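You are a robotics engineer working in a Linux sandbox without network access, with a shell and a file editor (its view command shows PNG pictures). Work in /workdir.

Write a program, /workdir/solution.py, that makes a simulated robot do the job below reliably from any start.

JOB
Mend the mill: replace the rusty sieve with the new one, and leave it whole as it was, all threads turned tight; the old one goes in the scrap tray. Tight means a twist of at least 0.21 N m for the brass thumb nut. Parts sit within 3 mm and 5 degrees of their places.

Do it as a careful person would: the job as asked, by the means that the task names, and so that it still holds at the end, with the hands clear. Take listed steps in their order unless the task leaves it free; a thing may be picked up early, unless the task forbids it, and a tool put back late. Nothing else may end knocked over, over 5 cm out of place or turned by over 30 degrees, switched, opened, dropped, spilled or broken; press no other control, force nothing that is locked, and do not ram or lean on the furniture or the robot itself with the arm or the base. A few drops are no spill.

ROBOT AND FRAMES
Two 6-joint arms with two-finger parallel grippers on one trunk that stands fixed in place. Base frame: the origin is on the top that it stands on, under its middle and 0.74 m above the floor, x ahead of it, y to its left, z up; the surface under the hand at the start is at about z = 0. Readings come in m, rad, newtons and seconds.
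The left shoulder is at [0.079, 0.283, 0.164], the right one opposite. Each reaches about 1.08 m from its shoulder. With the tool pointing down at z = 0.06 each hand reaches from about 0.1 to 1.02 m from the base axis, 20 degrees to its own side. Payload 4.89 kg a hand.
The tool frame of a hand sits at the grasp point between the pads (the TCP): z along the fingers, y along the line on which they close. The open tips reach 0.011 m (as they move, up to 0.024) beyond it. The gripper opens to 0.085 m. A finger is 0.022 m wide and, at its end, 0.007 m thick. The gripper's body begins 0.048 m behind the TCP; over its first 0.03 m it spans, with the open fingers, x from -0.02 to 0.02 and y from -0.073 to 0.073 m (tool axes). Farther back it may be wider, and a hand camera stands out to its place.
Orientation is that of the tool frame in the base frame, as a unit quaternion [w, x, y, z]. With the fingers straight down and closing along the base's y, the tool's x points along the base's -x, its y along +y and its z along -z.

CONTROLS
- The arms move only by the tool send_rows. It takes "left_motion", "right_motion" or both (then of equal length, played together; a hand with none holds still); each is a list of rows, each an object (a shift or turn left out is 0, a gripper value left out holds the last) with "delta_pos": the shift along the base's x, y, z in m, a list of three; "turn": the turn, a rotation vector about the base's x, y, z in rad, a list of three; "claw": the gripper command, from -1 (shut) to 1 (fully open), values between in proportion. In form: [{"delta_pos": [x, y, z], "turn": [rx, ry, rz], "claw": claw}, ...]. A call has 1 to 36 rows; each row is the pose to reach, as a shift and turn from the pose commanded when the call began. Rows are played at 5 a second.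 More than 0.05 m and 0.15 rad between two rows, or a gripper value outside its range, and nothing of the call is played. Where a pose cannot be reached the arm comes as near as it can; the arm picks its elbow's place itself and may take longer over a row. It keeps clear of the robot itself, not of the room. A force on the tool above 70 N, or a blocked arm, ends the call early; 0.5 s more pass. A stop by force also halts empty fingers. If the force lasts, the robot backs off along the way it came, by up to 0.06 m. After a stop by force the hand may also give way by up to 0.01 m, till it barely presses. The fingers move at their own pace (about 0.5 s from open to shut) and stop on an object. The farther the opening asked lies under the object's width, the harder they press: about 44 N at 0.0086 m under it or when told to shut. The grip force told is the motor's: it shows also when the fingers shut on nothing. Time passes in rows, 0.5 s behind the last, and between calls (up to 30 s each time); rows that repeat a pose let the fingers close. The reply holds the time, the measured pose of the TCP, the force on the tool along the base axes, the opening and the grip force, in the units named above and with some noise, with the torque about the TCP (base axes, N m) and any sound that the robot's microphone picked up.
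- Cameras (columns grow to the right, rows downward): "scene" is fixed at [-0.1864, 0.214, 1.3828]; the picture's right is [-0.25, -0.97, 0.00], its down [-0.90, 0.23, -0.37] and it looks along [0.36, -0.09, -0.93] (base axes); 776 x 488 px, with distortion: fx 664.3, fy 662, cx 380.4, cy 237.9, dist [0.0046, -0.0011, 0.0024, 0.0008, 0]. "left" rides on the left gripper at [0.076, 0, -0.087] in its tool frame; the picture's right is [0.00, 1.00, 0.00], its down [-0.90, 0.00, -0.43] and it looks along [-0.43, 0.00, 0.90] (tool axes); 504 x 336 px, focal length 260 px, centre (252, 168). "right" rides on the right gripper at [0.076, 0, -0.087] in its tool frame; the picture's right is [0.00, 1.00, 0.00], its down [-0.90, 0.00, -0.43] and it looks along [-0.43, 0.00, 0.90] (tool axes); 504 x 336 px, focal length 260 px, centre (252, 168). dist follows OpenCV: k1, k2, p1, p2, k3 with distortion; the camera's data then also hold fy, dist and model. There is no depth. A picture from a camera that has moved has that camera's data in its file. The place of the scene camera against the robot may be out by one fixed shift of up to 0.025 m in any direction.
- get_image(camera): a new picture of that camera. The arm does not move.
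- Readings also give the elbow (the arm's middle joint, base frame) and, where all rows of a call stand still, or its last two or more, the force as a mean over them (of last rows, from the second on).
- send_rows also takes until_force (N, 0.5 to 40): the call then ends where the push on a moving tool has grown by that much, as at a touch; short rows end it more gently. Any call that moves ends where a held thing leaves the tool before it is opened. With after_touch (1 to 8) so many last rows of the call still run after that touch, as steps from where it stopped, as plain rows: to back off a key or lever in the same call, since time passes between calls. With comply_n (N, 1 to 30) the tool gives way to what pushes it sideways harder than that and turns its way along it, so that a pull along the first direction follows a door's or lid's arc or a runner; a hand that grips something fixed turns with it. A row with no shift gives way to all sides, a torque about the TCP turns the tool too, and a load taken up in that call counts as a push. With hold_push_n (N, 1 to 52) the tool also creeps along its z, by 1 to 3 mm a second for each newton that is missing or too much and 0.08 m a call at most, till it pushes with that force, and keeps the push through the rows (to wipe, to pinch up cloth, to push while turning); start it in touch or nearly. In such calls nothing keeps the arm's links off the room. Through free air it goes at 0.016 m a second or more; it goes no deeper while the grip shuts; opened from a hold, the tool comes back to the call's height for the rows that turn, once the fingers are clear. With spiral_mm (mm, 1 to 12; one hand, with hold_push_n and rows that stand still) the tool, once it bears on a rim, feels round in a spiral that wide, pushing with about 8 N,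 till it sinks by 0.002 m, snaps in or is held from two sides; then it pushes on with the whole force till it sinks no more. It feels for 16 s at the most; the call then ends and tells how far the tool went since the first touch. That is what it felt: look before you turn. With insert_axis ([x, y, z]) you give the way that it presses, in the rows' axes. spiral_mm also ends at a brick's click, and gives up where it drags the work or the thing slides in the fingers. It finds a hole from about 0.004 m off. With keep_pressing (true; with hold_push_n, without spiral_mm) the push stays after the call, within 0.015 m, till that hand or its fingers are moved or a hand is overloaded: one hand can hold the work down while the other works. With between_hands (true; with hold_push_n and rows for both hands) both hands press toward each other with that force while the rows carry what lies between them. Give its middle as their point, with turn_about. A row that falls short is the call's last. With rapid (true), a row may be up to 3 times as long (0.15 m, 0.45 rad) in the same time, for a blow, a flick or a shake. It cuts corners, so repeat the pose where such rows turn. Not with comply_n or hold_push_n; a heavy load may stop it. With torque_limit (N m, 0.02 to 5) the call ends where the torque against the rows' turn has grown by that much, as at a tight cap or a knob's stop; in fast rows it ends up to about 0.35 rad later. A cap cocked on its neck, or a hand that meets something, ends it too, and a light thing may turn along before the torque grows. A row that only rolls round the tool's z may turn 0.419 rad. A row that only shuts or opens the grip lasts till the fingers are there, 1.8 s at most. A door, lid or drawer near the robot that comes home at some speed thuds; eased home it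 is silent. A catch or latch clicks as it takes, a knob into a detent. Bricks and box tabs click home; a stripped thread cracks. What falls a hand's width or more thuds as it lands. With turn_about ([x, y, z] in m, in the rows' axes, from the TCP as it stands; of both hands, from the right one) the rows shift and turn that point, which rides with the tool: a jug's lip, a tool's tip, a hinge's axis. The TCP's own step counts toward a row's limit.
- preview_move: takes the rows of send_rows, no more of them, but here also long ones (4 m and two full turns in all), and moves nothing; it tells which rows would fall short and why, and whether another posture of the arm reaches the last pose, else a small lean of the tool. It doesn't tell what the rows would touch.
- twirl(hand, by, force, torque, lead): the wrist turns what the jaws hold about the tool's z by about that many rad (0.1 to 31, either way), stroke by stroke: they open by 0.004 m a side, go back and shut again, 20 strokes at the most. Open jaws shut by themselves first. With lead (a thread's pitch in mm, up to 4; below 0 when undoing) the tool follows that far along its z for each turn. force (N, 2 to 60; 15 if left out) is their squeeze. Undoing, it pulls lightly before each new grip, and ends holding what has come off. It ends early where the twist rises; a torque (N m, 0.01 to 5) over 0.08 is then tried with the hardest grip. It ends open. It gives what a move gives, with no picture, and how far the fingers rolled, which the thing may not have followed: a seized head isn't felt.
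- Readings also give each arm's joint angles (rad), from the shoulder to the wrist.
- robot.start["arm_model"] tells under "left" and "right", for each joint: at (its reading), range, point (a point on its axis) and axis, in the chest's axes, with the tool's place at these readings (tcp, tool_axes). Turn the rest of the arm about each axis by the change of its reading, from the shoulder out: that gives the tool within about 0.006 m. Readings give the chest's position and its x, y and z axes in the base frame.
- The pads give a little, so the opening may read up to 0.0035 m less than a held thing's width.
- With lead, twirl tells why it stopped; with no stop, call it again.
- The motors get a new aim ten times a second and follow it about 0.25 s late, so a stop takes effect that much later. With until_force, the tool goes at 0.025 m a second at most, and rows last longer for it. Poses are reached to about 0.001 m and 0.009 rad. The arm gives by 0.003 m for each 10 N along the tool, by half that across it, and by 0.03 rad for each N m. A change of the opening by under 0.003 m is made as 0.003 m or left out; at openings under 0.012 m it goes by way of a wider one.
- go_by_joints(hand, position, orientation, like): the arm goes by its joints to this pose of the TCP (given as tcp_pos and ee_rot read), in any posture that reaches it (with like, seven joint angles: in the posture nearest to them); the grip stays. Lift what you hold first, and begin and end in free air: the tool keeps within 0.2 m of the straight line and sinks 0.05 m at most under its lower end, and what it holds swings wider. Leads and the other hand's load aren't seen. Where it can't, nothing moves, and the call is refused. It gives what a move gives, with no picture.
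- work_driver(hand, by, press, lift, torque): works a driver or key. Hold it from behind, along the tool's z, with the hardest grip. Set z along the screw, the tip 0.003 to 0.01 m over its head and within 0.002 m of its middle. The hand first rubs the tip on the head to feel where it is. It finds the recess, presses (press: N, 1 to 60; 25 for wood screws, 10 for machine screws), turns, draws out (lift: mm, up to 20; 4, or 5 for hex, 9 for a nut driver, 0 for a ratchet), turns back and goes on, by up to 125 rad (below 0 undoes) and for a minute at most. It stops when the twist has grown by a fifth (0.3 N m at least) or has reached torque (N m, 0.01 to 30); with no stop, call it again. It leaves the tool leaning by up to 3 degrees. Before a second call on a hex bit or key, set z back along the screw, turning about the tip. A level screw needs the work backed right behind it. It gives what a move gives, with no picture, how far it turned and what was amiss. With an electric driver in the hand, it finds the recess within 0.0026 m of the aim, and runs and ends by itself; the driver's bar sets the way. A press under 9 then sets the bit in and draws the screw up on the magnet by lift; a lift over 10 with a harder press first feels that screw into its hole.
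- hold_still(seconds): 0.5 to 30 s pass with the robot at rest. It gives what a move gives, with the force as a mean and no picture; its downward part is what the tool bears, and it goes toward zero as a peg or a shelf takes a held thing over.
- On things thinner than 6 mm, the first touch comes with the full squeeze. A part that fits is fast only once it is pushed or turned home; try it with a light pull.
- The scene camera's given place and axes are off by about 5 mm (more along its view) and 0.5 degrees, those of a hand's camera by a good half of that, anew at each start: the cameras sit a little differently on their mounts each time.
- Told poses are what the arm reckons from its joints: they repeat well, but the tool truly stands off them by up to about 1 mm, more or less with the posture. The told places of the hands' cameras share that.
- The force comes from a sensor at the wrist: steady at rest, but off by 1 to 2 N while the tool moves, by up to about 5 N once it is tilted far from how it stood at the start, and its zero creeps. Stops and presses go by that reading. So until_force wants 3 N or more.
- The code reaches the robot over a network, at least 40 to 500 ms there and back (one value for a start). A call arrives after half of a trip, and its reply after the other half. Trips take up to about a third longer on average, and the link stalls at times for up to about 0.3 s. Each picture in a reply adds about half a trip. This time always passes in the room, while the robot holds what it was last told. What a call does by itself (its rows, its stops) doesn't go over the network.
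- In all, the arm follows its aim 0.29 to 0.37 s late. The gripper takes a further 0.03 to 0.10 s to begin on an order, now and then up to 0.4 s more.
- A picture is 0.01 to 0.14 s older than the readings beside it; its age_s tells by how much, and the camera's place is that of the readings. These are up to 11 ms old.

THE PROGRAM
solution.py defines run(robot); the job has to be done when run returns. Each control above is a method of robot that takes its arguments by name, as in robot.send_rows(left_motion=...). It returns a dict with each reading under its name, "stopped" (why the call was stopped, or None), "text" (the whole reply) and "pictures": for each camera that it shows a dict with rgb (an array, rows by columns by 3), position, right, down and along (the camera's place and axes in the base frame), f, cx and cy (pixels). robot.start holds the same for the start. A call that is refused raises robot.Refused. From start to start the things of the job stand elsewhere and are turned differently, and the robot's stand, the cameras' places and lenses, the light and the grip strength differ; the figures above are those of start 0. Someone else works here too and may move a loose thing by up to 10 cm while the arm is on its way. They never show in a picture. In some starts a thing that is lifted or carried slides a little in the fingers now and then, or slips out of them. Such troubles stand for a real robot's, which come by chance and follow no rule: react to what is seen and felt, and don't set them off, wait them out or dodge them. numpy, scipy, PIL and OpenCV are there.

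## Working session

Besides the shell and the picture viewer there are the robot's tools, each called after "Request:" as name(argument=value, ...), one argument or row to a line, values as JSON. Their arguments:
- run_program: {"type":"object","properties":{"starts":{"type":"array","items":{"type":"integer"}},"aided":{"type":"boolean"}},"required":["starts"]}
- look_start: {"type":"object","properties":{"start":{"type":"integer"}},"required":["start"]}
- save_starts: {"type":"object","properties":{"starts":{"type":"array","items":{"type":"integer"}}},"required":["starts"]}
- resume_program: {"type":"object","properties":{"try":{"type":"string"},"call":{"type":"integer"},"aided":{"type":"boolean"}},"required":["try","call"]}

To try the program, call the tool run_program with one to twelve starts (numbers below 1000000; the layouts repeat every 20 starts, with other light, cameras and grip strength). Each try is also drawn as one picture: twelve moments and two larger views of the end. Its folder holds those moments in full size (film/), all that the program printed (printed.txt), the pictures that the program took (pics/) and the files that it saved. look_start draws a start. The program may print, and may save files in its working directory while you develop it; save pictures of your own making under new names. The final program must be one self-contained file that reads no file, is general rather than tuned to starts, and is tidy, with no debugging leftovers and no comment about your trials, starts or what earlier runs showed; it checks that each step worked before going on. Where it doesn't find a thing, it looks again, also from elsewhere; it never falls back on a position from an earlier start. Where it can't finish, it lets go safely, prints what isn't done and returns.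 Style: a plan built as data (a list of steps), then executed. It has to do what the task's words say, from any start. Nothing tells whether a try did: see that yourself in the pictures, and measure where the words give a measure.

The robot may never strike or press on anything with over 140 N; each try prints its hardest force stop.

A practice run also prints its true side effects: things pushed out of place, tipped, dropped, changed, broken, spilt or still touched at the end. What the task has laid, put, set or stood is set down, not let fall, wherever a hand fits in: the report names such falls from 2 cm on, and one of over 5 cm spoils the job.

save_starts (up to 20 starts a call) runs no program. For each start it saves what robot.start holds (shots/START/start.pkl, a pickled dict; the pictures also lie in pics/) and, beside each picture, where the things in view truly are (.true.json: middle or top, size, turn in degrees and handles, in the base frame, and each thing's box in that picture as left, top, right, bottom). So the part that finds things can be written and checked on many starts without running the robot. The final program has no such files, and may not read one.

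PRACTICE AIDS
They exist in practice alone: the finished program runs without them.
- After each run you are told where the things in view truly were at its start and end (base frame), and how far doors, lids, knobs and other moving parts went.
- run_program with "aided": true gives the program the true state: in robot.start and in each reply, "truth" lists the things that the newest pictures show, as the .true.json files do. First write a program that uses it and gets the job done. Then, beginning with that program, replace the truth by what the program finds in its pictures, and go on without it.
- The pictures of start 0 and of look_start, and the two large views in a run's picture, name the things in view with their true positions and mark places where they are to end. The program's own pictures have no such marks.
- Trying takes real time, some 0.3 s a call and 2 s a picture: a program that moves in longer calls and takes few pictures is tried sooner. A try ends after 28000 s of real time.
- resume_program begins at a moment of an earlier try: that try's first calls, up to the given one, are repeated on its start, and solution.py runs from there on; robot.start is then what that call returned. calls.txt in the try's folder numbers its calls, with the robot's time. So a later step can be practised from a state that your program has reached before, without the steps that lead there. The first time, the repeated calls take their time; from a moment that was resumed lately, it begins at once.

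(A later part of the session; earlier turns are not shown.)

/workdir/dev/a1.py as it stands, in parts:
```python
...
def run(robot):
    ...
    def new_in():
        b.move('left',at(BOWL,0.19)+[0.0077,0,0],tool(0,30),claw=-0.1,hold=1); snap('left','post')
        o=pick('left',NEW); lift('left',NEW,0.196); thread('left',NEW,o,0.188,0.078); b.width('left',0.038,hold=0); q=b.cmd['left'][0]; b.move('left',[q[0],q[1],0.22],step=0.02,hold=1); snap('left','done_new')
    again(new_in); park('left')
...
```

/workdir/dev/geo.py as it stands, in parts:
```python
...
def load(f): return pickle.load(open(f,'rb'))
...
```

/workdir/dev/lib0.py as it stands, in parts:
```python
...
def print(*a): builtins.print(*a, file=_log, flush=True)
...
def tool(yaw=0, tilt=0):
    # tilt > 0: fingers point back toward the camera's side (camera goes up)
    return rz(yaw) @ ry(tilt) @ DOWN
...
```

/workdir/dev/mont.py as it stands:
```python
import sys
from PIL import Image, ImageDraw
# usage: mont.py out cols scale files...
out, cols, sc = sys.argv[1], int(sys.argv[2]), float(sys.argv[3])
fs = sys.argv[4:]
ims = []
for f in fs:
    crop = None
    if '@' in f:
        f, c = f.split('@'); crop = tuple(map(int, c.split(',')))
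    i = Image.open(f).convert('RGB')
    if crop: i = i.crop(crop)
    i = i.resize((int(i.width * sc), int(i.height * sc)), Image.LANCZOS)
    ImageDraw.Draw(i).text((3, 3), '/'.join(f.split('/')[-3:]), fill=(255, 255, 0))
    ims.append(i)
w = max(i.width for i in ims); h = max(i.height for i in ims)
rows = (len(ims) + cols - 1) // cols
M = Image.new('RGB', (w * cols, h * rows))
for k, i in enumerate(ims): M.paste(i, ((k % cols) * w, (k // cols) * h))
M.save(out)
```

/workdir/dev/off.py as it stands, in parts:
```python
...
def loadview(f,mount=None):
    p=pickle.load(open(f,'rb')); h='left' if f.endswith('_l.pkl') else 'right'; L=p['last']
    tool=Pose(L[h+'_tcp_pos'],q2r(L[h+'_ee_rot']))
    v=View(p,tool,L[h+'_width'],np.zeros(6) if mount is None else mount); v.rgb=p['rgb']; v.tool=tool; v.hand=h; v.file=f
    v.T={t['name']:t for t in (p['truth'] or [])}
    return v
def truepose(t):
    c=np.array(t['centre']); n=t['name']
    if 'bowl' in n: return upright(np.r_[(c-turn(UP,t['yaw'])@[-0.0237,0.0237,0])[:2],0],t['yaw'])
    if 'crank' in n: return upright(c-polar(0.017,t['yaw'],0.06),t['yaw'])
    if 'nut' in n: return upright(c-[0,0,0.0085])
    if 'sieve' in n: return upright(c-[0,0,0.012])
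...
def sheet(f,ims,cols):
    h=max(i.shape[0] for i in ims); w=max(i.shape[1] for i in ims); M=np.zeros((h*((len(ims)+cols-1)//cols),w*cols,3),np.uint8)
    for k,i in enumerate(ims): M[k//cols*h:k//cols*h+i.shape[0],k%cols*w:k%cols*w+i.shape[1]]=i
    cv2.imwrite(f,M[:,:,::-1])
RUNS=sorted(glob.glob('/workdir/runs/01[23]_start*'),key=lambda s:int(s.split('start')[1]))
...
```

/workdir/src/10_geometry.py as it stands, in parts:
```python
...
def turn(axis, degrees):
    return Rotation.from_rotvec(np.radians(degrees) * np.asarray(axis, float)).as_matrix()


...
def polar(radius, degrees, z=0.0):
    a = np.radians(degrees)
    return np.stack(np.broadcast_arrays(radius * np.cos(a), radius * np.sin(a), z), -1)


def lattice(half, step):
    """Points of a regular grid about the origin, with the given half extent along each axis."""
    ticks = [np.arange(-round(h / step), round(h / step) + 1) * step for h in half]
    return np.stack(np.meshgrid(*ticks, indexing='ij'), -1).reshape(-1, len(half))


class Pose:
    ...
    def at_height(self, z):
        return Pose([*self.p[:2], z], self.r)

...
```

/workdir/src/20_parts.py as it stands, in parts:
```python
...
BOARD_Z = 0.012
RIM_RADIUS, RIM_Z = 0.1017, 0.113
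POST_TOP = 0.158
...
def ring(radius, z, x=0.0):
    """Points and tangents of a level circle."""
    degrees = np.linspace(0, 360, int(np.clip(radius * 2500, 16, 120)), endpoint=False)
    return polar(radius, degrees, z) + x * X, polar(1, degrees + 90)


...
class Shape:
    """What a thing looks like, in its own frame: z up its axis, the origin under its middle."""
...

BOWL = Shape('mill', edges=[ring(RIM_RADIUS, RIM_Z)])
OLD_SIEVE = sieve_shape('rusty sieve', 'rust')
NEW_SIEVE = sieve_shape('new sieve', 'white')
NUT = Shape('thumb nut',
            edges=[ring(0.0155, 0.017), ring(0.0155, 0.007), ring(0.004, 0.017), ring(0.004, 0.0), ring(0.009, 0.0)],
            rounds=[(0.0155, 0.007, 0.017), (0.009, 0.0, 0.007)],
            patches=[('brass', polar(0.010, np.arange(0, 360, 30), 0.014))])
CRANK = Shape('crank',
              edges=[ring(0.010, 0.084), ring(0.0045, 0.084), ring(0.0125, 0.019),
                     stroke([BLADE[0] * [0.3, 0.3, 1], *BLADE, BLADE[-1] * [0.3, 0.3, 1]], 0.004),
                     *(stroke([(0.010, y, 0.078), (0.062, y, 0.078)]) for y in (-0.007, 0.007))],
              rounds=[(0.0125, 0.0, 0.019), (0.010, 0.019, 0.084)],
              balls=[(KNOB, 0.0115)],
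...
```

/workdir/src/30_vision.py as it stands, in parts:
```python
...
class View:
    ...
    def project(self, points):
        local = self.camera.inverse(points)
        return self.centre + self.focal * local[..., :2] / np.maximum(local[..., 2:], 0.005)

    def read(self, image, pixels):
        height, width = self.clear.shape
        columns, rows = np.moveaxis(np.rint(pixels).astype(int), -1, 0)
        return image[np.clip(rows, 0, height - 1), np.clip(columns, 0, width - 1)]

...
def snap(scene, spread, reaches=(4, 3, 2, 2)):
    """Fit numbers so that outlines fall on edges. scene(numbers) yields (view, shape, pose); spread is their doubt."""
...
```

View /workdir/v/m1.png

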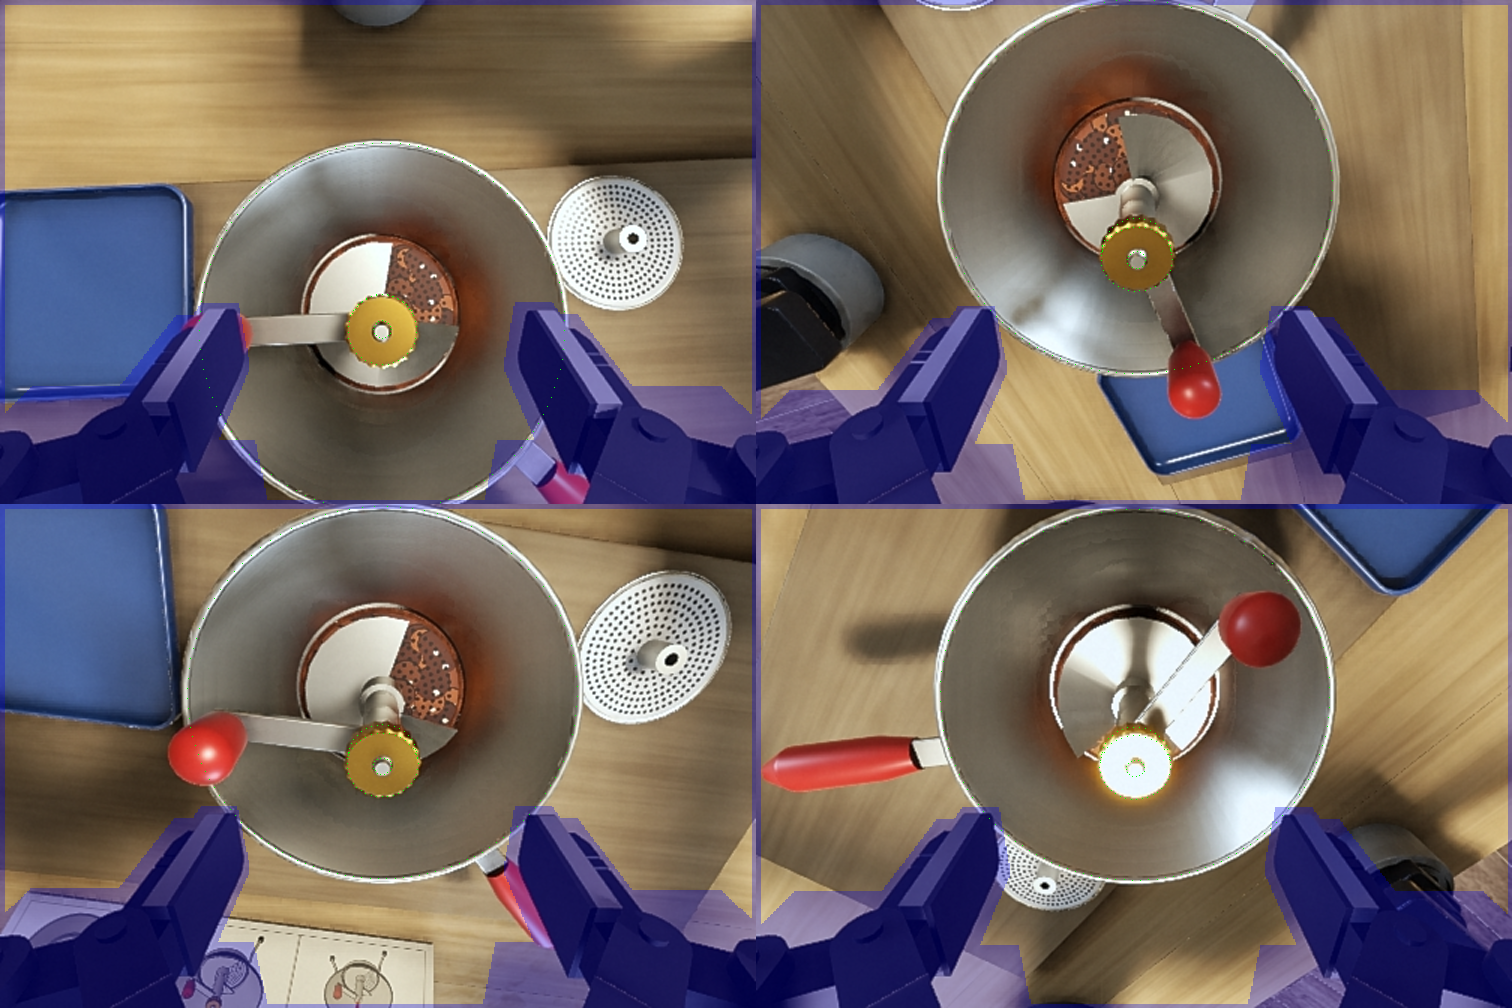

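```bash
cd /workdir && cat > /tmp/t2.py <<'E'
import sys; sys.path.insert(0,'dev')
from off import *
# systematic residuals: per view index, per shape, mean offsets (dx,dy in tool-yaw frame, dz) 
import itertools
def go(rr,rz,nr,nz,show=False):
  B=Shape('b',[ring(rr,rz)]); N=Shape('n',[ring(nr,0.017),ring(nr,0.007)],[(nr,0.007,0.017)])
  X6=[];RES=[]
  for R,h,vs in DATA:
    T=vs[0].T; m=truepose(T['brass thumb nut']).at_height(0)
    def scene(x):
        for v in vs:
            v.mount=x[:6]; P=m+[x[6],x[7],0]
            yield v,B,P
            yield v,N,P.at_height(nz)
    x=snap(scene,[.003,.003,.004,.005,.005,.005,.002,.002],(12,8,5,3,2,2)); X6.append(x)
    out=[]
    for v in vs:
        v.mount=x[:6]
        for s,z in ((B,0),(N,nz)):
            d=snap(lambda y:[(v,s,m.at_height(z)+[x[6]+y[0],x[7]+y[1],0])],[.005,.005],(2,2)); 
            out.append(np.r_[d,0]@turn(UP,v.tool.yaw)*1000)
    RES.append(out)
  X6=np.array(X6); RES=np.array(RES)[...,:2]
  print(rr,rz,nr,nz,'mean',X6.mean(0)[:3]*1000,np.degrees(X6.mean(0)[3:6]),'sd',X6.std(0)[:3]*1000,np.degrees(X6.std(0)[3:6]),'rms rim',np.sqrt((RES[:,::2]**2).mean()).round(2),'nut',np.sqrt((RES[:,1::2]**2).mean()).round(2))
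  if show:
    for k in (0,1): print(RES[k::2].mean(0).reshape(4,4),'\n',RES[k::2].std(0).reshape(4,4))
DATA=[(R,h,[loadview(f) for f in sorted(glob.glob(R+f'/*calib_{h}.pkl'))]) for R in RUNS[:12] for h in 'rl']
go(0.1017,0.113,0.0155,0.138,True)
go(0.1017,0.1115,0.0155,0.138)
go(0.1017,0.110,0.0155,0.138,True)
go(0.1005,0.113,0.0155,0.138)
go(0.103,0.1115,0.0155,0.138)
go(0.1017,0.1115,0.015,0.138)
E
python3 /tmp/t2.py
```

```text
0.1017 0.113 0.0155 0.138 mean [ 0.39  1.57 -1.06] [ 0.54 -0.09 -0.06] sd [1.91 1.5  3.71] [0.39 0.2  0.14] rms rim 0.4 nut 0.5
[[ 0.03  0.11 -0.29 -0.34]
 [-0.28 -0.09  0.79 -0.18]
 [-0.04 -0.03  0.31  0.05]
 [-0.11  0.02  0.65  0.29]] 
 [[0.61 0.29 0.46 0.42]
 [0.16 0.32 0.44 0.24]
 [0.26 0.32 0.14 0.26]
 [0.15 0.13 0.61 0.4 ]]
[[ 0.72  0.08  0.36 -0.07]
 [-0.06  0.33  0.12 -0.07]
 [-0.61 -0.14  0.63  0.09]
 [-0.29 -0.31  0.56  0.24]] 
 [[0.22 0.2  0.28 0.15]
 [0.35 0.26 0.16 0.13]
 [0.28 0.14 0.36 0.14]
 [0.17 0.14 0.28 0.09]]
0.1017 0.1115 0.0155 0.138 mean [ 0.5   1.64 -0.4 ] [ 0.57 -0.13 -0.08] sd [1.83 1.72 3.45] [0.41 0.27 0.12] rms rim 0.52 nut 0.52
0.1017 0.11 0.0155 0.138 mean [0.81 1.71 0.13] [ 0.6  -0.25 -0.03] sd [2.   1.44 3.52] [0.2  0.36 0.15] rms rim 0.5 nut 0.5
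[[ 0.44  0.18 -0.04 -0.08]
 [-0.57  0.17  0.84 -0.36]
 [-0.38 -0.09  0.36 -0.06]
 [-0.09 -0.1   0.4   0.07]] 
 [[0.39 0.4  0.27 0.22]
 [0.24 0.49 0.39 0.33]
 [0.24 0.23 0.38 0.13]
 [0.11 0.23 0.71 0.22]]
[[ 0.67  0.12  0.4   0.14]
 [-0.15  0.16  0.21  0.01]
 [-0.52 -0.16  0.62  0.25]
 [-0.26 -0.4   0.41  0.24]] 
 [[0.82 0.64 0.57 0.21]
 [0.41 0.36 0.24 0.06]
 [0.22 0.14 0.48 0.21]
 [0.16 0.14 0.27 0.21]]
0.1005 0.113 0.0155 0.138 mean [0.49 1.52 0.58] [ 0.48 -0.13 -0.07] sd [1.85 1.76 3.58] [0.4  0.27 0.12] rms rim 0.47 nut 0.47
0.103 0.1115 0.0155 0.138 mean [ 0.36  1.93 -2.11] [ 0.73 -0.07 -0.07] sd [1.89 1.68 3.77] [0.41 0.17 0.13] rms rim 0.42 nut 0.55
0.1017 0.1115 0.015 0.138 mean [0.43 1.79 0.08] [ 0.69 -0.1  -0.07] sd [1.73 1.49 3.61] [0.43 0.19 0.15] rms rim 0.52 nut 0.64
```

```bash
cd /workdir && cat > /tmp/t3.py <<'E'
import sys; sys.path.insert(0,'dev')
from off import *
ims=[]
for R in (RUNS[12],RUNS[6]):
  for f in ('13_pre_nut_r','02_calib_r'):
    v=loadview(R+f'/{f}.pkl'); T=v.T; m=truepose(T['brass thumb nut']).at_height(0)
    u=v.project(m([0,0,0.152])).astype(int); im=cv2.resize(v.rgb[u[1]-45:u[1]+45,u[0]-45:u[0]+45],None,fx=4,fy=4,interpolation=cv2.INTER_LANCZOS4); ims.append(im)
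  v=loadview(R+f'/13_pre_nut_r.pkl')
  for a in (0,90,180,270):
    u=v.project(m(polar(0.1,a+10,0.113))).astype(int); u=np.clip(u,20,[484,316]); ims.append(cv2.resize(v.rgb[u[1]-20:u[1]+20,u[0]-20:u[0]+20],None,fx=9,fy=9,interpolation=cv2.INTER_LANCZOS4))
sheet('v/m1.png',ims,4)
E
python3 /tmp/t3.py; python3 dev/mont.py v/m2.png 3 4 runs/013_start12/56_near_bra_r.png@200,130,310,230 runs/013_start12/15_lift_bra_r.png@195,160,305,260 runs/013_start12/17_set_bra_r.png@195,160,305,260 $(ls runs/013_start4/*fallen_r.png | sed 's/$/@197,118,307,218/')
```

```text
(no output)
```

View /workdir/v/m1.png

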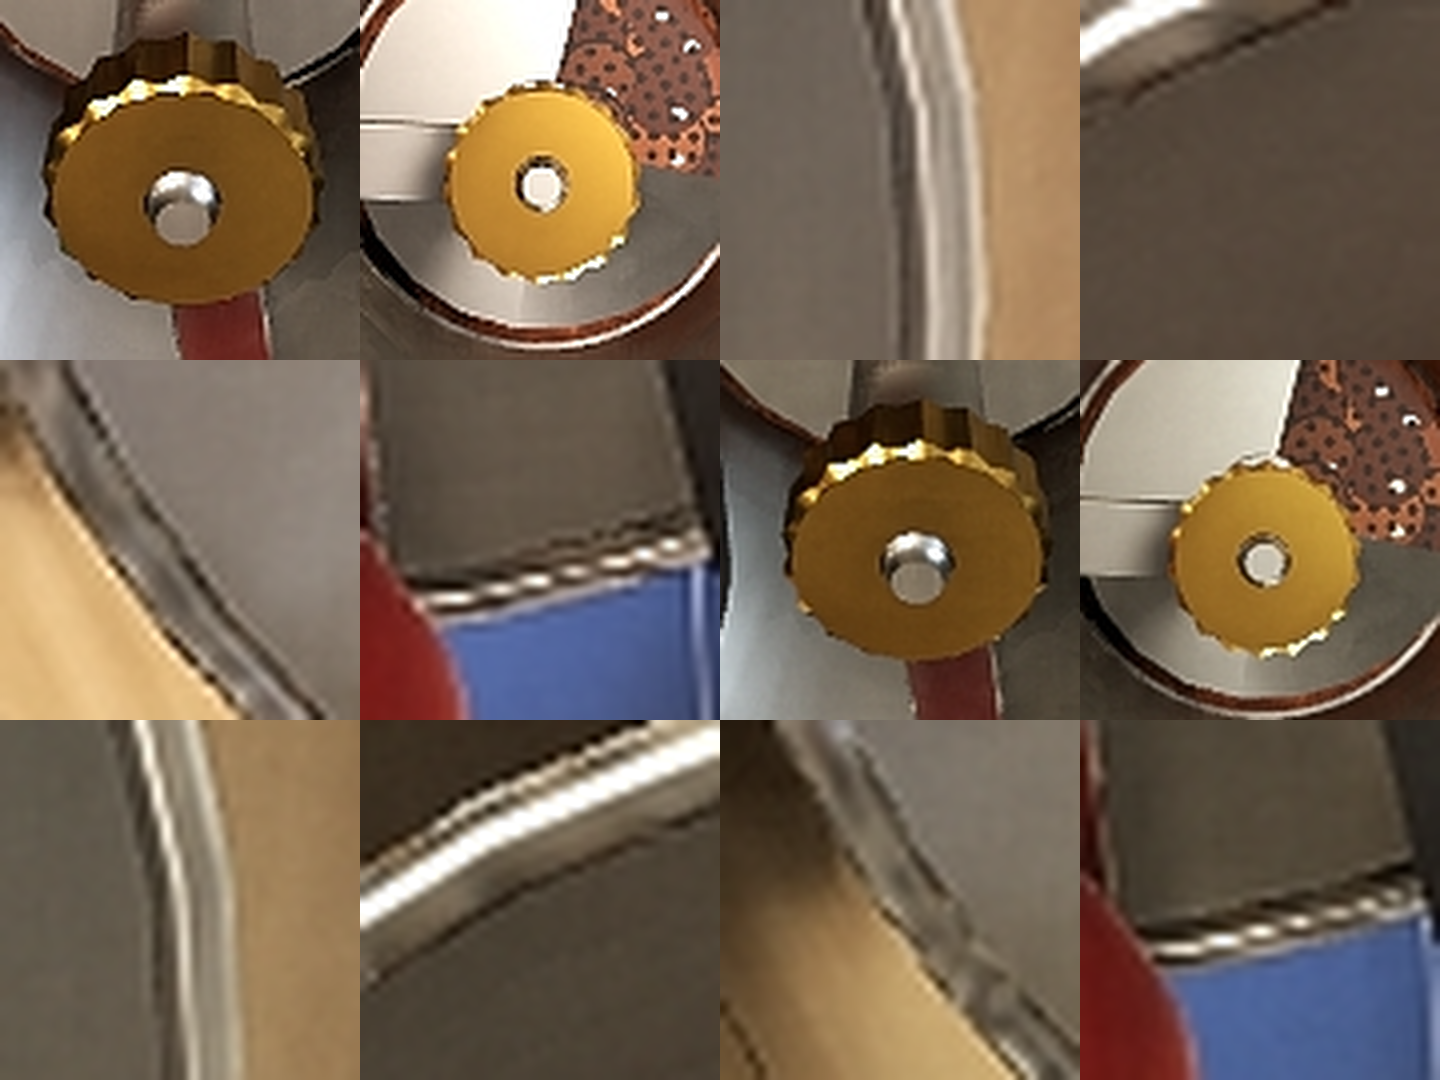

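View /workdir/v/m2.png

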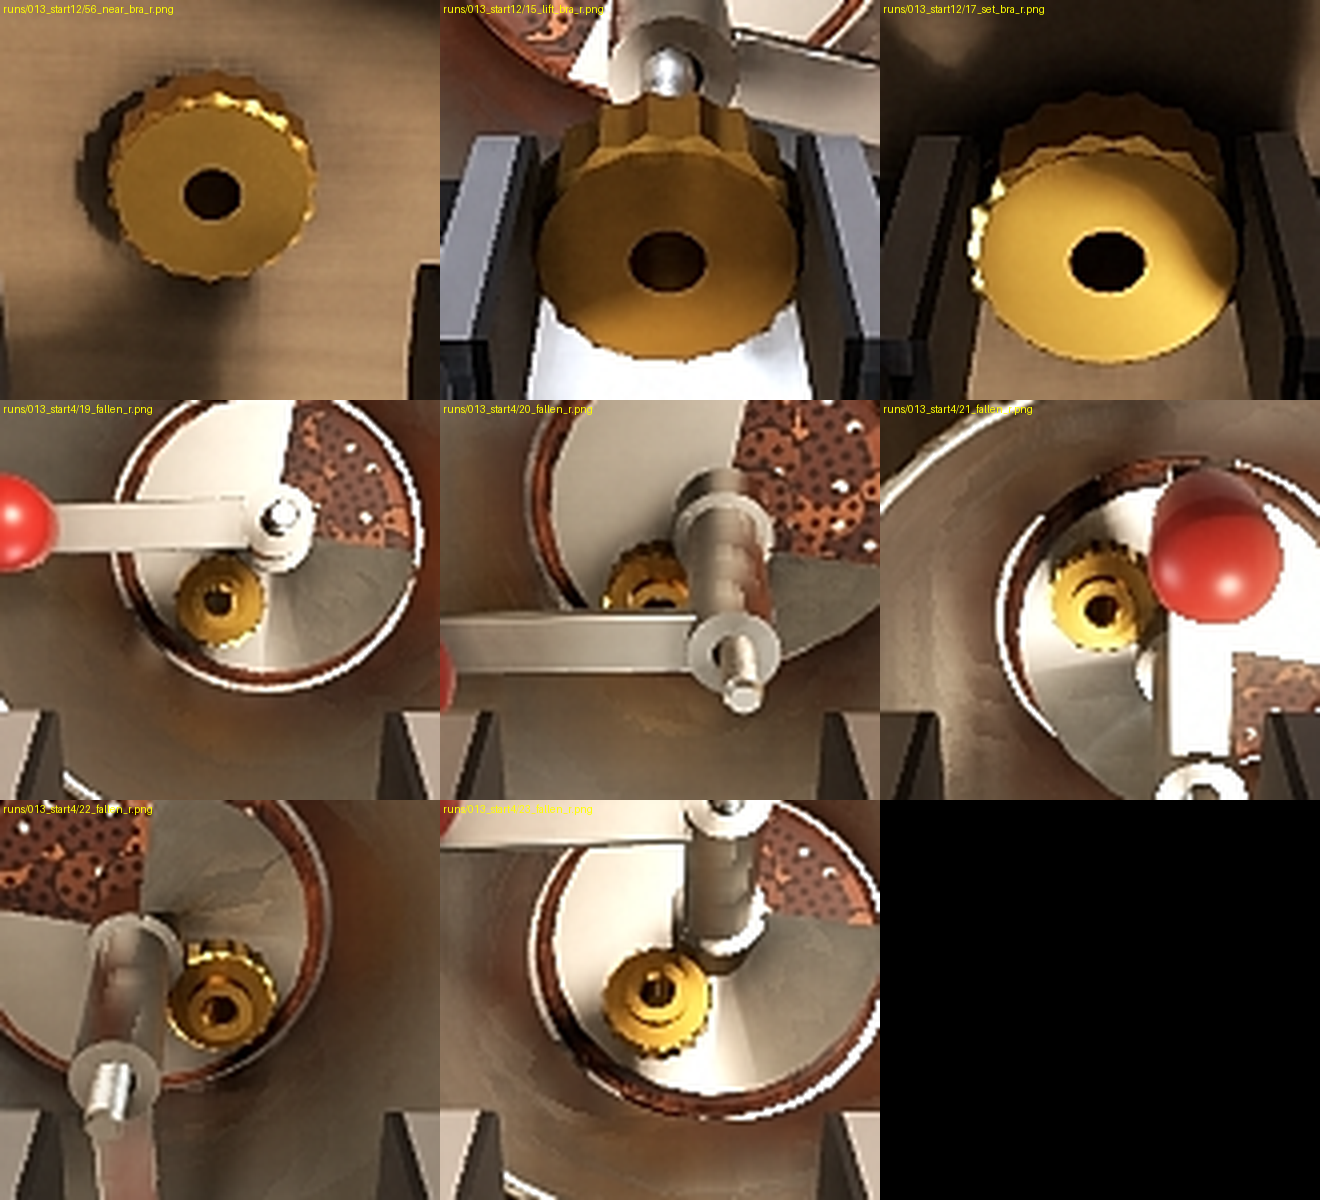

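```bash
cd /workdir && cat > /tmp/t2.py <<'E'
import sys; sys.path.insert(0,'dev')
from off import *
def go(rr,rz,nr,nz,show=False,post=False):
  B=Shape('b',[ring(r,rz) for r in rr]+([ring(0.003,0.158)] if post else [])); N=Shape('n',[ring(nr,0.017),ring(0.0155,0.007),ring(0.0043,0.017)],[(0.0155,0.007,0.0155),(nr,0.015,0.017)])
  X6=[];RES=[]
  for R,h,vs in DATA:
    T=vs[0].T; m=truepose(T['brass thumb nut']).at_height(0)
    def scene(x):
        for v in vs:
            v.mount=x[:6]; P=m+[x[6],x[7],0]
            yield v,B,P
            yield v,N,P.at_height(nz)
    x=snap(scene,[.003,.003,.004,.005,.005,.005,.002,.002],(12,8,5,4,3,2,2)); X6.append(x)
    out=[]
    for v in vs:
        v.mount=x[:6]
        for s,z in ((B,0),(N,nz)):
            d=snap(lambda y:[(v,s,m.at_height(z)+[x[6]+y[0],x[7]+y[1],0])],[.005,.005],(4,3,2,2)); 
            out.append(np.r_[d,0]@turn(UP,v.tool.yaw)*1000)
    RES.append(out)
  X6=np.array(X6); RES=np.array(RES)[...,:2]
  print(rr,rz,nr,nz,'mean',X6.mean(0)[:3]*1000,np.degrees(X6.mean(0)[3:6]),'sd',X6.std(0)[:3]*1000,np.degrees(X6.std(0)[3:6]),'rms rim',np.sqrt((RES[:,::2]**2).mean()).round(2),'nut',np.sqrt((RES[:,1::2]**2).mean()).round(2))
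  if show:
    for k in (0,1): print(np.c_[RES[k::2].mean(0).reshape(4,4),RES[k::2].std(0).reshape(4,4)])
DATA=[(R,h,[loadview(f) for f in sorted(glob.glob(R+f'/*calib_{h}.pkl'))]) for R in RUNS[:12] for h in 'rl']
go([0.1017],0.113,0.0145,0.138,True)
go([0.1017,0.097],0.113,0.0145,0.138,True)
go([0.1017,0.097],0.111,0.0145,0.138)
go([0.1017,0.098],0.111,0.0145,0.138)
go([0.1022,0.0975],0.111,0.0145,0.138,True)
go([0.1017,0.097],0.111,0.0145,0.137)
go([0.1017,0.097],0.111,0.0145,0.139)
go([0.1017,0.097],0.111,0.0145,0.138,post=True)
E
python3 /tmp/t2.py
```

```text
[0.1017] 0.113 0.0145 0.138 mean [ 0.58  1.31 -0.52] [ 0.55 -0.1  -0.08] sd [1.85 1.61 3.86] [0.32 0.15 0.13] rms rim 0.45 nut 0.71
[[ 0.05  0.18 -0.03 -1.14  0.68  0.32  0.57  0.69]
 [-0.23 -0.27  1.18 -0.58  0.16  0.4   1.07  0.55]
 [ 0.05 -0.18  0.26  0.04  0.42  0.47  0.14  0.38]
 [-0.15  0.   -0.05  0.37  0.13  0.09  0.47  0.53]]
[[ 0.86 -0.02  0.9  -0.55  0.3   0.27  0.22  0.24]
 [-0.14  0.39  0.05 -0.19  0.22  0.19  0.17  0.18]
 [-0.71 -0.21  0.6   0.25  0.21  0.1   0.22  0.26]
 [-0.24 -0.26  0.18  0.09  0.11  0.07  0.08  0.11]]
[0.1017, 0.097] 0.113 0.0145 0.138 mean [0.26 1.79 1.93] [ 0.64 -0.04 -0.06] sd [1.7  1.5  4.02] [0.15 0.16 0.09] rms rim 0.52 nut 0.42
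[[ 0.55  0.08  0.8  -0.4   0.48  0.5   0.27  0.18]
 [-0.2  -0.24  0.13 -0.02  0.12  0.33  0.05  0.17]
 [-0.25  0.18  0.29  0.08  0.11  0.36  0.12  0.24]
 [-0.35  0.65 -0.03 -0.12  0.2   0.51  0.25  0.25]]
[[ 0.6  -0.04  0.84 -0.43  0.42  0.42  0.23  0.41]
 [-0.56  0.68  0.    0.07  0.37  0.52  0.33  0.21]
 [-0.26  0.07  0.2   0.17  0.11  0.23  0.13  0.3 ]
 [-0.27 -0.17  0.23 -0.01  0.22  0.33  0.13  0.15]]
[0.1017, 0.097] 0.111 0.0145 0.138 mean [0.18 2.63 3.79] [ 0.99 -0.02 -0.04] sd [1.69 1.53 4.06] [0.15 0.14 0.12] rms rim 0.78 nut 0.54
[0.1017, 0.098] 0.111 0.0145 0.138 mean [0.09 2.56 3.05] [ 1.    0.01 -0.08] sd [1.75 1.56 4.06] [0.14 0.14 0.13] rms rim 0.72 nut 0.56
[0.1022, 0.0975] 0.111 0.0145 0.138 mean [0.19 2.55 2.79] [ 0.96 -0.02 -0.05] sd [1.7  1.54 4.06] [0.15 0.14 0.12] rms rim 0.71 nut 0.5
[[ 1.31  0.05  1.14 -0.23  0.51  0.67  0.32  0.19]
 [-0.43 -0.37  0.23 -0.02  0.23  0.13  0.11  0.15]
 [-0.42  0.39  0.42  0.13  0.07  0.23  0.16  0.16]
 [-0.43  0.58  0.18 -0.08  0.19  0.47  0.17  0.18]]
[[ 1.28 -0.14  1.14 -0.28  0.52  0.49  0.27  0.27]
 [-0.63  0.56  0.3   0.07  0.42  0.54  0.26  0.14]
 [-0.41 -0.06  0.22  0.23  0.17  0.33  0.15  0.25]
 [-0.44 -0.1   0.28 -0.08  0.32  0.28  0.13  0.16]]
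[0.1017, 0.097] 0.111 0.0145 0.137 mean [0.21 1.73 3.87] [ 0.8  -0.03 -0.05] sd [1.71 1.54 4.05] [0.15 0.14 0.13] rms rim 0.75 nut 0.61
[0.1017, 0.097] 0.111 0.0145 0.139 mean [0.15 3.55 3.71] [ 1.18 -0.01 -0.03] sd [1.68 1.53 4.05] [0.15 0.14 0.12] rms rim 0.77 nut 0.47
[0.1017, 0.097] 0.111 0.0145 0.138 mean [0.14 2.73 3.75] [ 1.01 -0.02 -0.03] sd [1.7  1.53 4.04] [0.15 0.15 0.13] rms rim 0.62 nut 0.51
```

```bash
cd /workdir && sed -i '/^go(/d' /tmp/t2.py && cat >> /tmp/t2.py <<'E'
go([0.1017,0.097],0.115,0.0145,0.138,True)
go([0.1017,0.097],0.116,0.0145,0.138)
go([0.1022,0.0978],0.115,0.0145,0.138)
go([0.1022,0.0978],0.115,0.0145,0.137,True)
go([0.1012,0.0968],0.115,0.0145,0.138)
go([0.1022,0.0968],0.115,0.0145,0.138)
go([0.1017,0.0975],0.115,0.0140,0.138)
go([0.1017,0.0975],0.115,0.0145,0.138,True,post=True)
print(DATA[0][2][0].T['vegetable mill bowl'],DATA[0][2][0].T['brass thumb nut'])
E
python3 /tmp/t2.py
```

```text
[0.1017, 0.097] 0.115 0.0145 0.138 mean [0.36 0.9  0.28] [ 0.29 -0.05 -0.02] sd [1.75 1.51 4.09] [0.18 0.15 0.06] rms rim 0.36 nut 0.4
[[ 0.03 -0.12  0.33 -0.53  0.36  0.45  0.26  0.28]
 [ 0.01  0.16  0.02 -0.02  0.13  0.46  0.07  0.26]
 [-0.03 -0.11  0.27  0.16  0.11  0.32  0.11  0.32]
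 [-0.1   0.27 -0.04 -0.11  0.36  0.41  0.32  0.3 ]]
[[-0.02 -0.08  0.39 -0.67  0.28  0.47  0.16  0.48]
 [-0.22  0.32 -0.02 -0.14  0.3   0.37  0.31  0.33]
 [-0.06  0.    0.29  0.23  0.22  0.18  0.24  0.41]
 [-0.05 -0.07  0.05 -0.06  0.2   0.36  0.08  0.14]]
[0.1017, 0.097] 0.116 0.0145 0.138 mean [ 0.31  0.4  -0.47] [ 0.1  -0.04  0.03] sd [1.8  1.53 4.13] [0.18 0.15 0.08] rms rim 0.39 nut 0.39
[0.1022, 0.0978] 0.115 0.0145 0.138 mean [ 0.38  0.92 -1.15] [ 0.3  -0.06  0.03] sd [1.79 1.66 4.02] [0.16 0.14 0.09] rms rim 0.23 nut 0.4
[0.1022, 0.0978] 0.115 0.0145 0.137 mean [ 0.37  0.22 -1.07] [ 0.15 -0.06  0.02] sd [1.81 1.63 4.02] [0.16 0.14 0.09] rms rim 0.22 nut 0.4
[[-0.18 -0.01  0.11 -0.45  0.23  0.31  0.31  0.44]
 [ 0.02  0.11 -0.04 -0.02  0.04  0.25  0.11  0.24]
 [ 0.01 -0.08  0.14  0.32  0.07  0.16  0.1   0.23]
 [ 0.02  0.05  0.3   0.    0.2   0.15  0.32  0.33]]
[[-0.17 -0.07  0.32 -0.79  0.22  0.22  0.17  0.4 ]
 [-0.06  0.2   0.1  -0.05  0.18  0.28  0.32  0.32]
 [ 0.08 -0.08  0.27  0.18  0.14  0.15  0.23  0.44]
 [-0.05 -0.07 -0.02  0.03  0.11  0.18  0.09  0.17]]
[0.1012, 0.0968] 0.115 0.0145 0.138 mean [0.33 1.01 0.86] [ 0.33 -0.05 -0.03] sd [1.76 1.56 3.95] [0.16 0.15 0.09] rms rim 0.29 nut 0.35
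[0.1022, 0.0968] 0.115 0.0145 0.138 mean [0.27 0.27 1.05] [ 0.08 -0.04  0.02] sd [1.83 1.5  4.44] [0.19 0.2  0.11] rms rim 0.61 nut 0.38
[0.1017, 0.0975] 0.115 0.014 0.138 mean [ 0.36  0.64 -0.3 ] [ 0.25 -0.06  0.  ] sd [1.74 1.63 3.98] [0.14 0.14 0.11] rms rim 0.2 nut 0.54
[0.1017, 0.0975] 0.115 0.0145 0.138 mean [ 0.32  0.8  -0.36] [ 0.29 -0.05  0.01] sd [1.84 1.66 3.94] [0.14 0.15 0.12] rms rim 0.18 nut 0.36
[[-0.06  0.05  0.26 -0.56  0.22  0.17  0.27  0.16]
 [-0.11 -0.04  0.2  -0.02  0.1   0.18  0.1   0.16]
 [-0.06  0.01  0.37  0.2   0.08  0.08  0.07  0.17]
 [-0.03  0.02  0.16 -0.    0.09  0.12  0.28  0.22]]
[[ 0.04 -0.08  0.38 -0.67  0.24  0.17  0.16  0.29]
 [-0.11  0.23  0.02 -0.02  0.15  0.25  0.21  0.19]
 [-0.09  0.04  0.43  0.24  0.11  0.11  0.13  0.29]
 [-0.17 -0.15  0.22  0.07  0.1   0.09  0.11  0.13]]
{'name': 'vegetable mill bowl', 'centre': [0.265, 0.042, 0.085], 'size': [0.248, 0.248, 0.146], 'yaw': -87.0, 'tilt': 0, 'foot_top_z': [0.012, 0.158]} {'name': 'brass thumb nut', 'centre': [0.242, 0.018, 0.146], 'size': [0.032, 0.032, 0.017], 'yaw': -87.0, 'tilt': 0, 'foot_top_z': [0.138, 0.155]}
```

```bash
cd /workdir && python3 - <<'E'
s=open('src/20_parts.py').read()
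s=s.replace("RIM_RADIUS, RIM_Z = 0.1017, 0.113","RIM_RADIUS, RIM_Z = 0.1017, 0.1155")
s=s.replace("BOWL = Shape('mill', edges=[ring(RIM_RADIUS, RIM_Z)])","BOWL = Shape('mill', edges=[ring(RIM_RADIUS, RIM_Z), ring(RIM_RADIUS - 0.0042, RIM_Z), ring(0.003, POST_TOP)])")
s=s.replace("edges=[ring(0.0155, 0.017), ring(0.0155, 0.007), ring(0.004, 0.017), ring(0.004, 0.0), ring(0.009, 0.0)],\n            rounds=[(0.0155, 0.007, 0.017), (0.009, 0.0, 0.007)],",
"edges=[ring(0.0146, 0.017), ring(0.0155, 0.007), ring(0.0043, 0.017), ring(0.0043, 0.0), ring(0.008, 0.0),\n                   ring(0.008, 0.007)],\n            rounds=[(0.0146, 0.015, 0.017), (0.0155, 0.007, 0.0155), (0.008, 0.0, 0.007)],")
open('src/20_parts.py','w').write(s)
E
cat >> dev/off.py <<'E'
def calib(R,h):
    vs=[loadview(f) for f in sorted(glob.glob(R+f'/*calib_{h}.pkl'))]
    m=truepose(vs[0].T['brass thumb nut']).at_height(0)
    def scene(x):
        for v in vs:
            v.mount=x[:6]; P=m+[x[6],x[7],0]
            yield v,BOWL,P
            yield v,NUT,P.at_height(0.138)
    x=snap(scene,[.003,.003,.004,.005,.005,.005,.002,.002],(12,8,5,4,3,2,2))
    return x[:6], m.p+[x[6],x[7],0], x[6:]
if os.path.exists('/workdir/dev/mounts.pkl'): MOUNT=pickle.load(open('/workdir/dev/mounts.pkl','rb'))
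def cview(f): return loadview(f,MOUNT[os.path.basename(os.path.dirname(f)),f[-5]][0])
NAMES={'brass thumb nut':NUT,'mill crank':CRANK,'rusty sieve':OLD_SIEVE,'new sieve':NEW_SIEVE}
E
cat > /tmp/t4.py <<'E'
import sys; sys.path.insert(0,'dev')
import off
from off import *
M={(os.path.basename(R),h):calib(R,h) for R in RUNS for h in 'rl'}
pickle.dump(M,open('dev/mounts.pkl','wb')); off.MOUNT=M
S={k:[] for k in ('brass','red','rust','white','other')}
for R in RUNS:
    if R.endswith(('start3',)): continue
    for f in sorted(glob.glob(R+'/*_[lr].pkl')):
        if not any(k in f for k in ('over','near','calib','done','left_','post','fallen')): continue
        v=cview(f); free=v.clear.copy()
        for n,s in NAMES.items():
            if n in v.T and v.T[n]['tilt']<3:
                P=truepose(v.T[n])
                if 'sieve' in n and P.p[2]>0.04 and not ('rus' in f[-14:] or 'done_new' in f): continue
                for c,pts in s.patches:
                    u=v.project(P(pts)); ok=v.read(v.clear,u)>0; S[c].append(v.read(v.bands,u)[ok])
            if n in v.T:
                l,t,r,b=[int(x) for x in v.T[n]['box']]; free[max(t-3,0):b+3,max(l-3,0):r+3]=0
        i=np.argwhere(free); i=i[np.random.choice(len(i),300)]; S['other'].append(v.bands[i[:,0],i[:,1]])
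im=np.full((800,1500,3),255,np.uint8)
col={'other':(0,0,0),'brass':(200,170,0),'red':(255,0,0),'rust':(255,0,255),'white':(0,150,255)}
for c in ('other','rust','white','brass','red'):
    a=np.vstack(S[c]); a=a[np.random.choice(len(a),25000 if c=='other' else 4000)]
    print(c,np.percentile(a,[5,25,50,75,95],axis=0).T)
    for L,c1,c2 in a:
        cv2.circle(im,(int(150+c1*450),int(650-c2*450)),0,col[c],-1)
        cv2.circle(im,(int(950+(c1+c2)*300),int(780-(L-3)*280)),0,col[c],-1)
for t in np.arange(-0.2,1.5,0.2):
    cv2.putText(im,f'{t:.1f}',(int(150+t*450),790),0,0.4,(0,120,0)); cv2.putText(im,f'{t:.1f}',(5,int(650-t*450)),0,0.4,(0,120,0)); cv2.putText(im,f'{t:.1f}',(int(950+t*300),795),0,0.4,(0,120,0))
cv2.imwrite('v/m1.png',im[:,:,::-1])
E
python3 - <<'E'
import pickle
print(pickle.load(open('/workdir/runs/013_start1/02_calib_r.pkl','rb'))['truth'][0])
E
python3 /tmp/t4.py
```

```text
{'name': 'vegetable mill bowl', 'centre': [0.259, 0.058, 0.085], 'size': [0.248, 0.248, 0.146], 'yaw': -90.0, 'tilt': 0, 'foot_top_z': [0.012, 0.158]}Traceback (most recent call last):
  File "/tmp/t4.py", line 19, in <module>
    l,t,r,b=[int(x) for x in v.T[n]['box']]; free[max(t-3,0):b+3,max(l-3,0):r+3]=0
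                             ~~~~~~^^^^^^^
KeyError: 'box'
```

```bash
cd /workdir && python3 - <<'E'
s=open('/tmp/t4.py').read()
s=s.replace("l,t,r,b=[int(x) for x in v.T[n]['box']]; free[max(t-3,0):b+3,max(l-3,0):r+3]=0",
"t=v.T[n]; u=v.project(np.array(t['centre'])+(lattice([1,1,1],1)*np.array(t['size'])*0.55)@turn(UP,t['yaw']).T); cv2.fillConvexPoly(free,cv2.convexHull(np.clip(u,-2000,2000).astype(np.int32)),0)")
open('/tmp/t4.py','w').write(s)
E
python3 /tmp/t4.py
```

```text
other [[ 4.05  4.55  4.84  5.07  5.33]
 [-0.18  0.12  0.18  0.22  0.26]
 [-0.34  0.17  0.28  0.33  0.39]]
rust [[4.2  4.47 4.68 4.85 5.08]
 [0.28 0.4  0.49 0.58 0.66]
 [0.14 0.24 0.32 0.42 0.55]]
white [[ 4.6   4.9   5.18  5.41  5.58]
 [ 0.    0.02  0.04  0.07  0.13]
 [-0.01  0.02  0.04  0.07  0.18]]
brass [[ 4.42  4.58  4.79  5.2   5.61]
 [-0.    0.15  0.29  0.33  0.37]
 [-0.    0.72  0.78  0.81  0.84]]
red [[3.9  4.18 4.42 4.73 5.16]
 [0.52 0.9  1.01 1.09 1.2 ]
 [0.05 0.09 0.12 0.14 0.17]]
```

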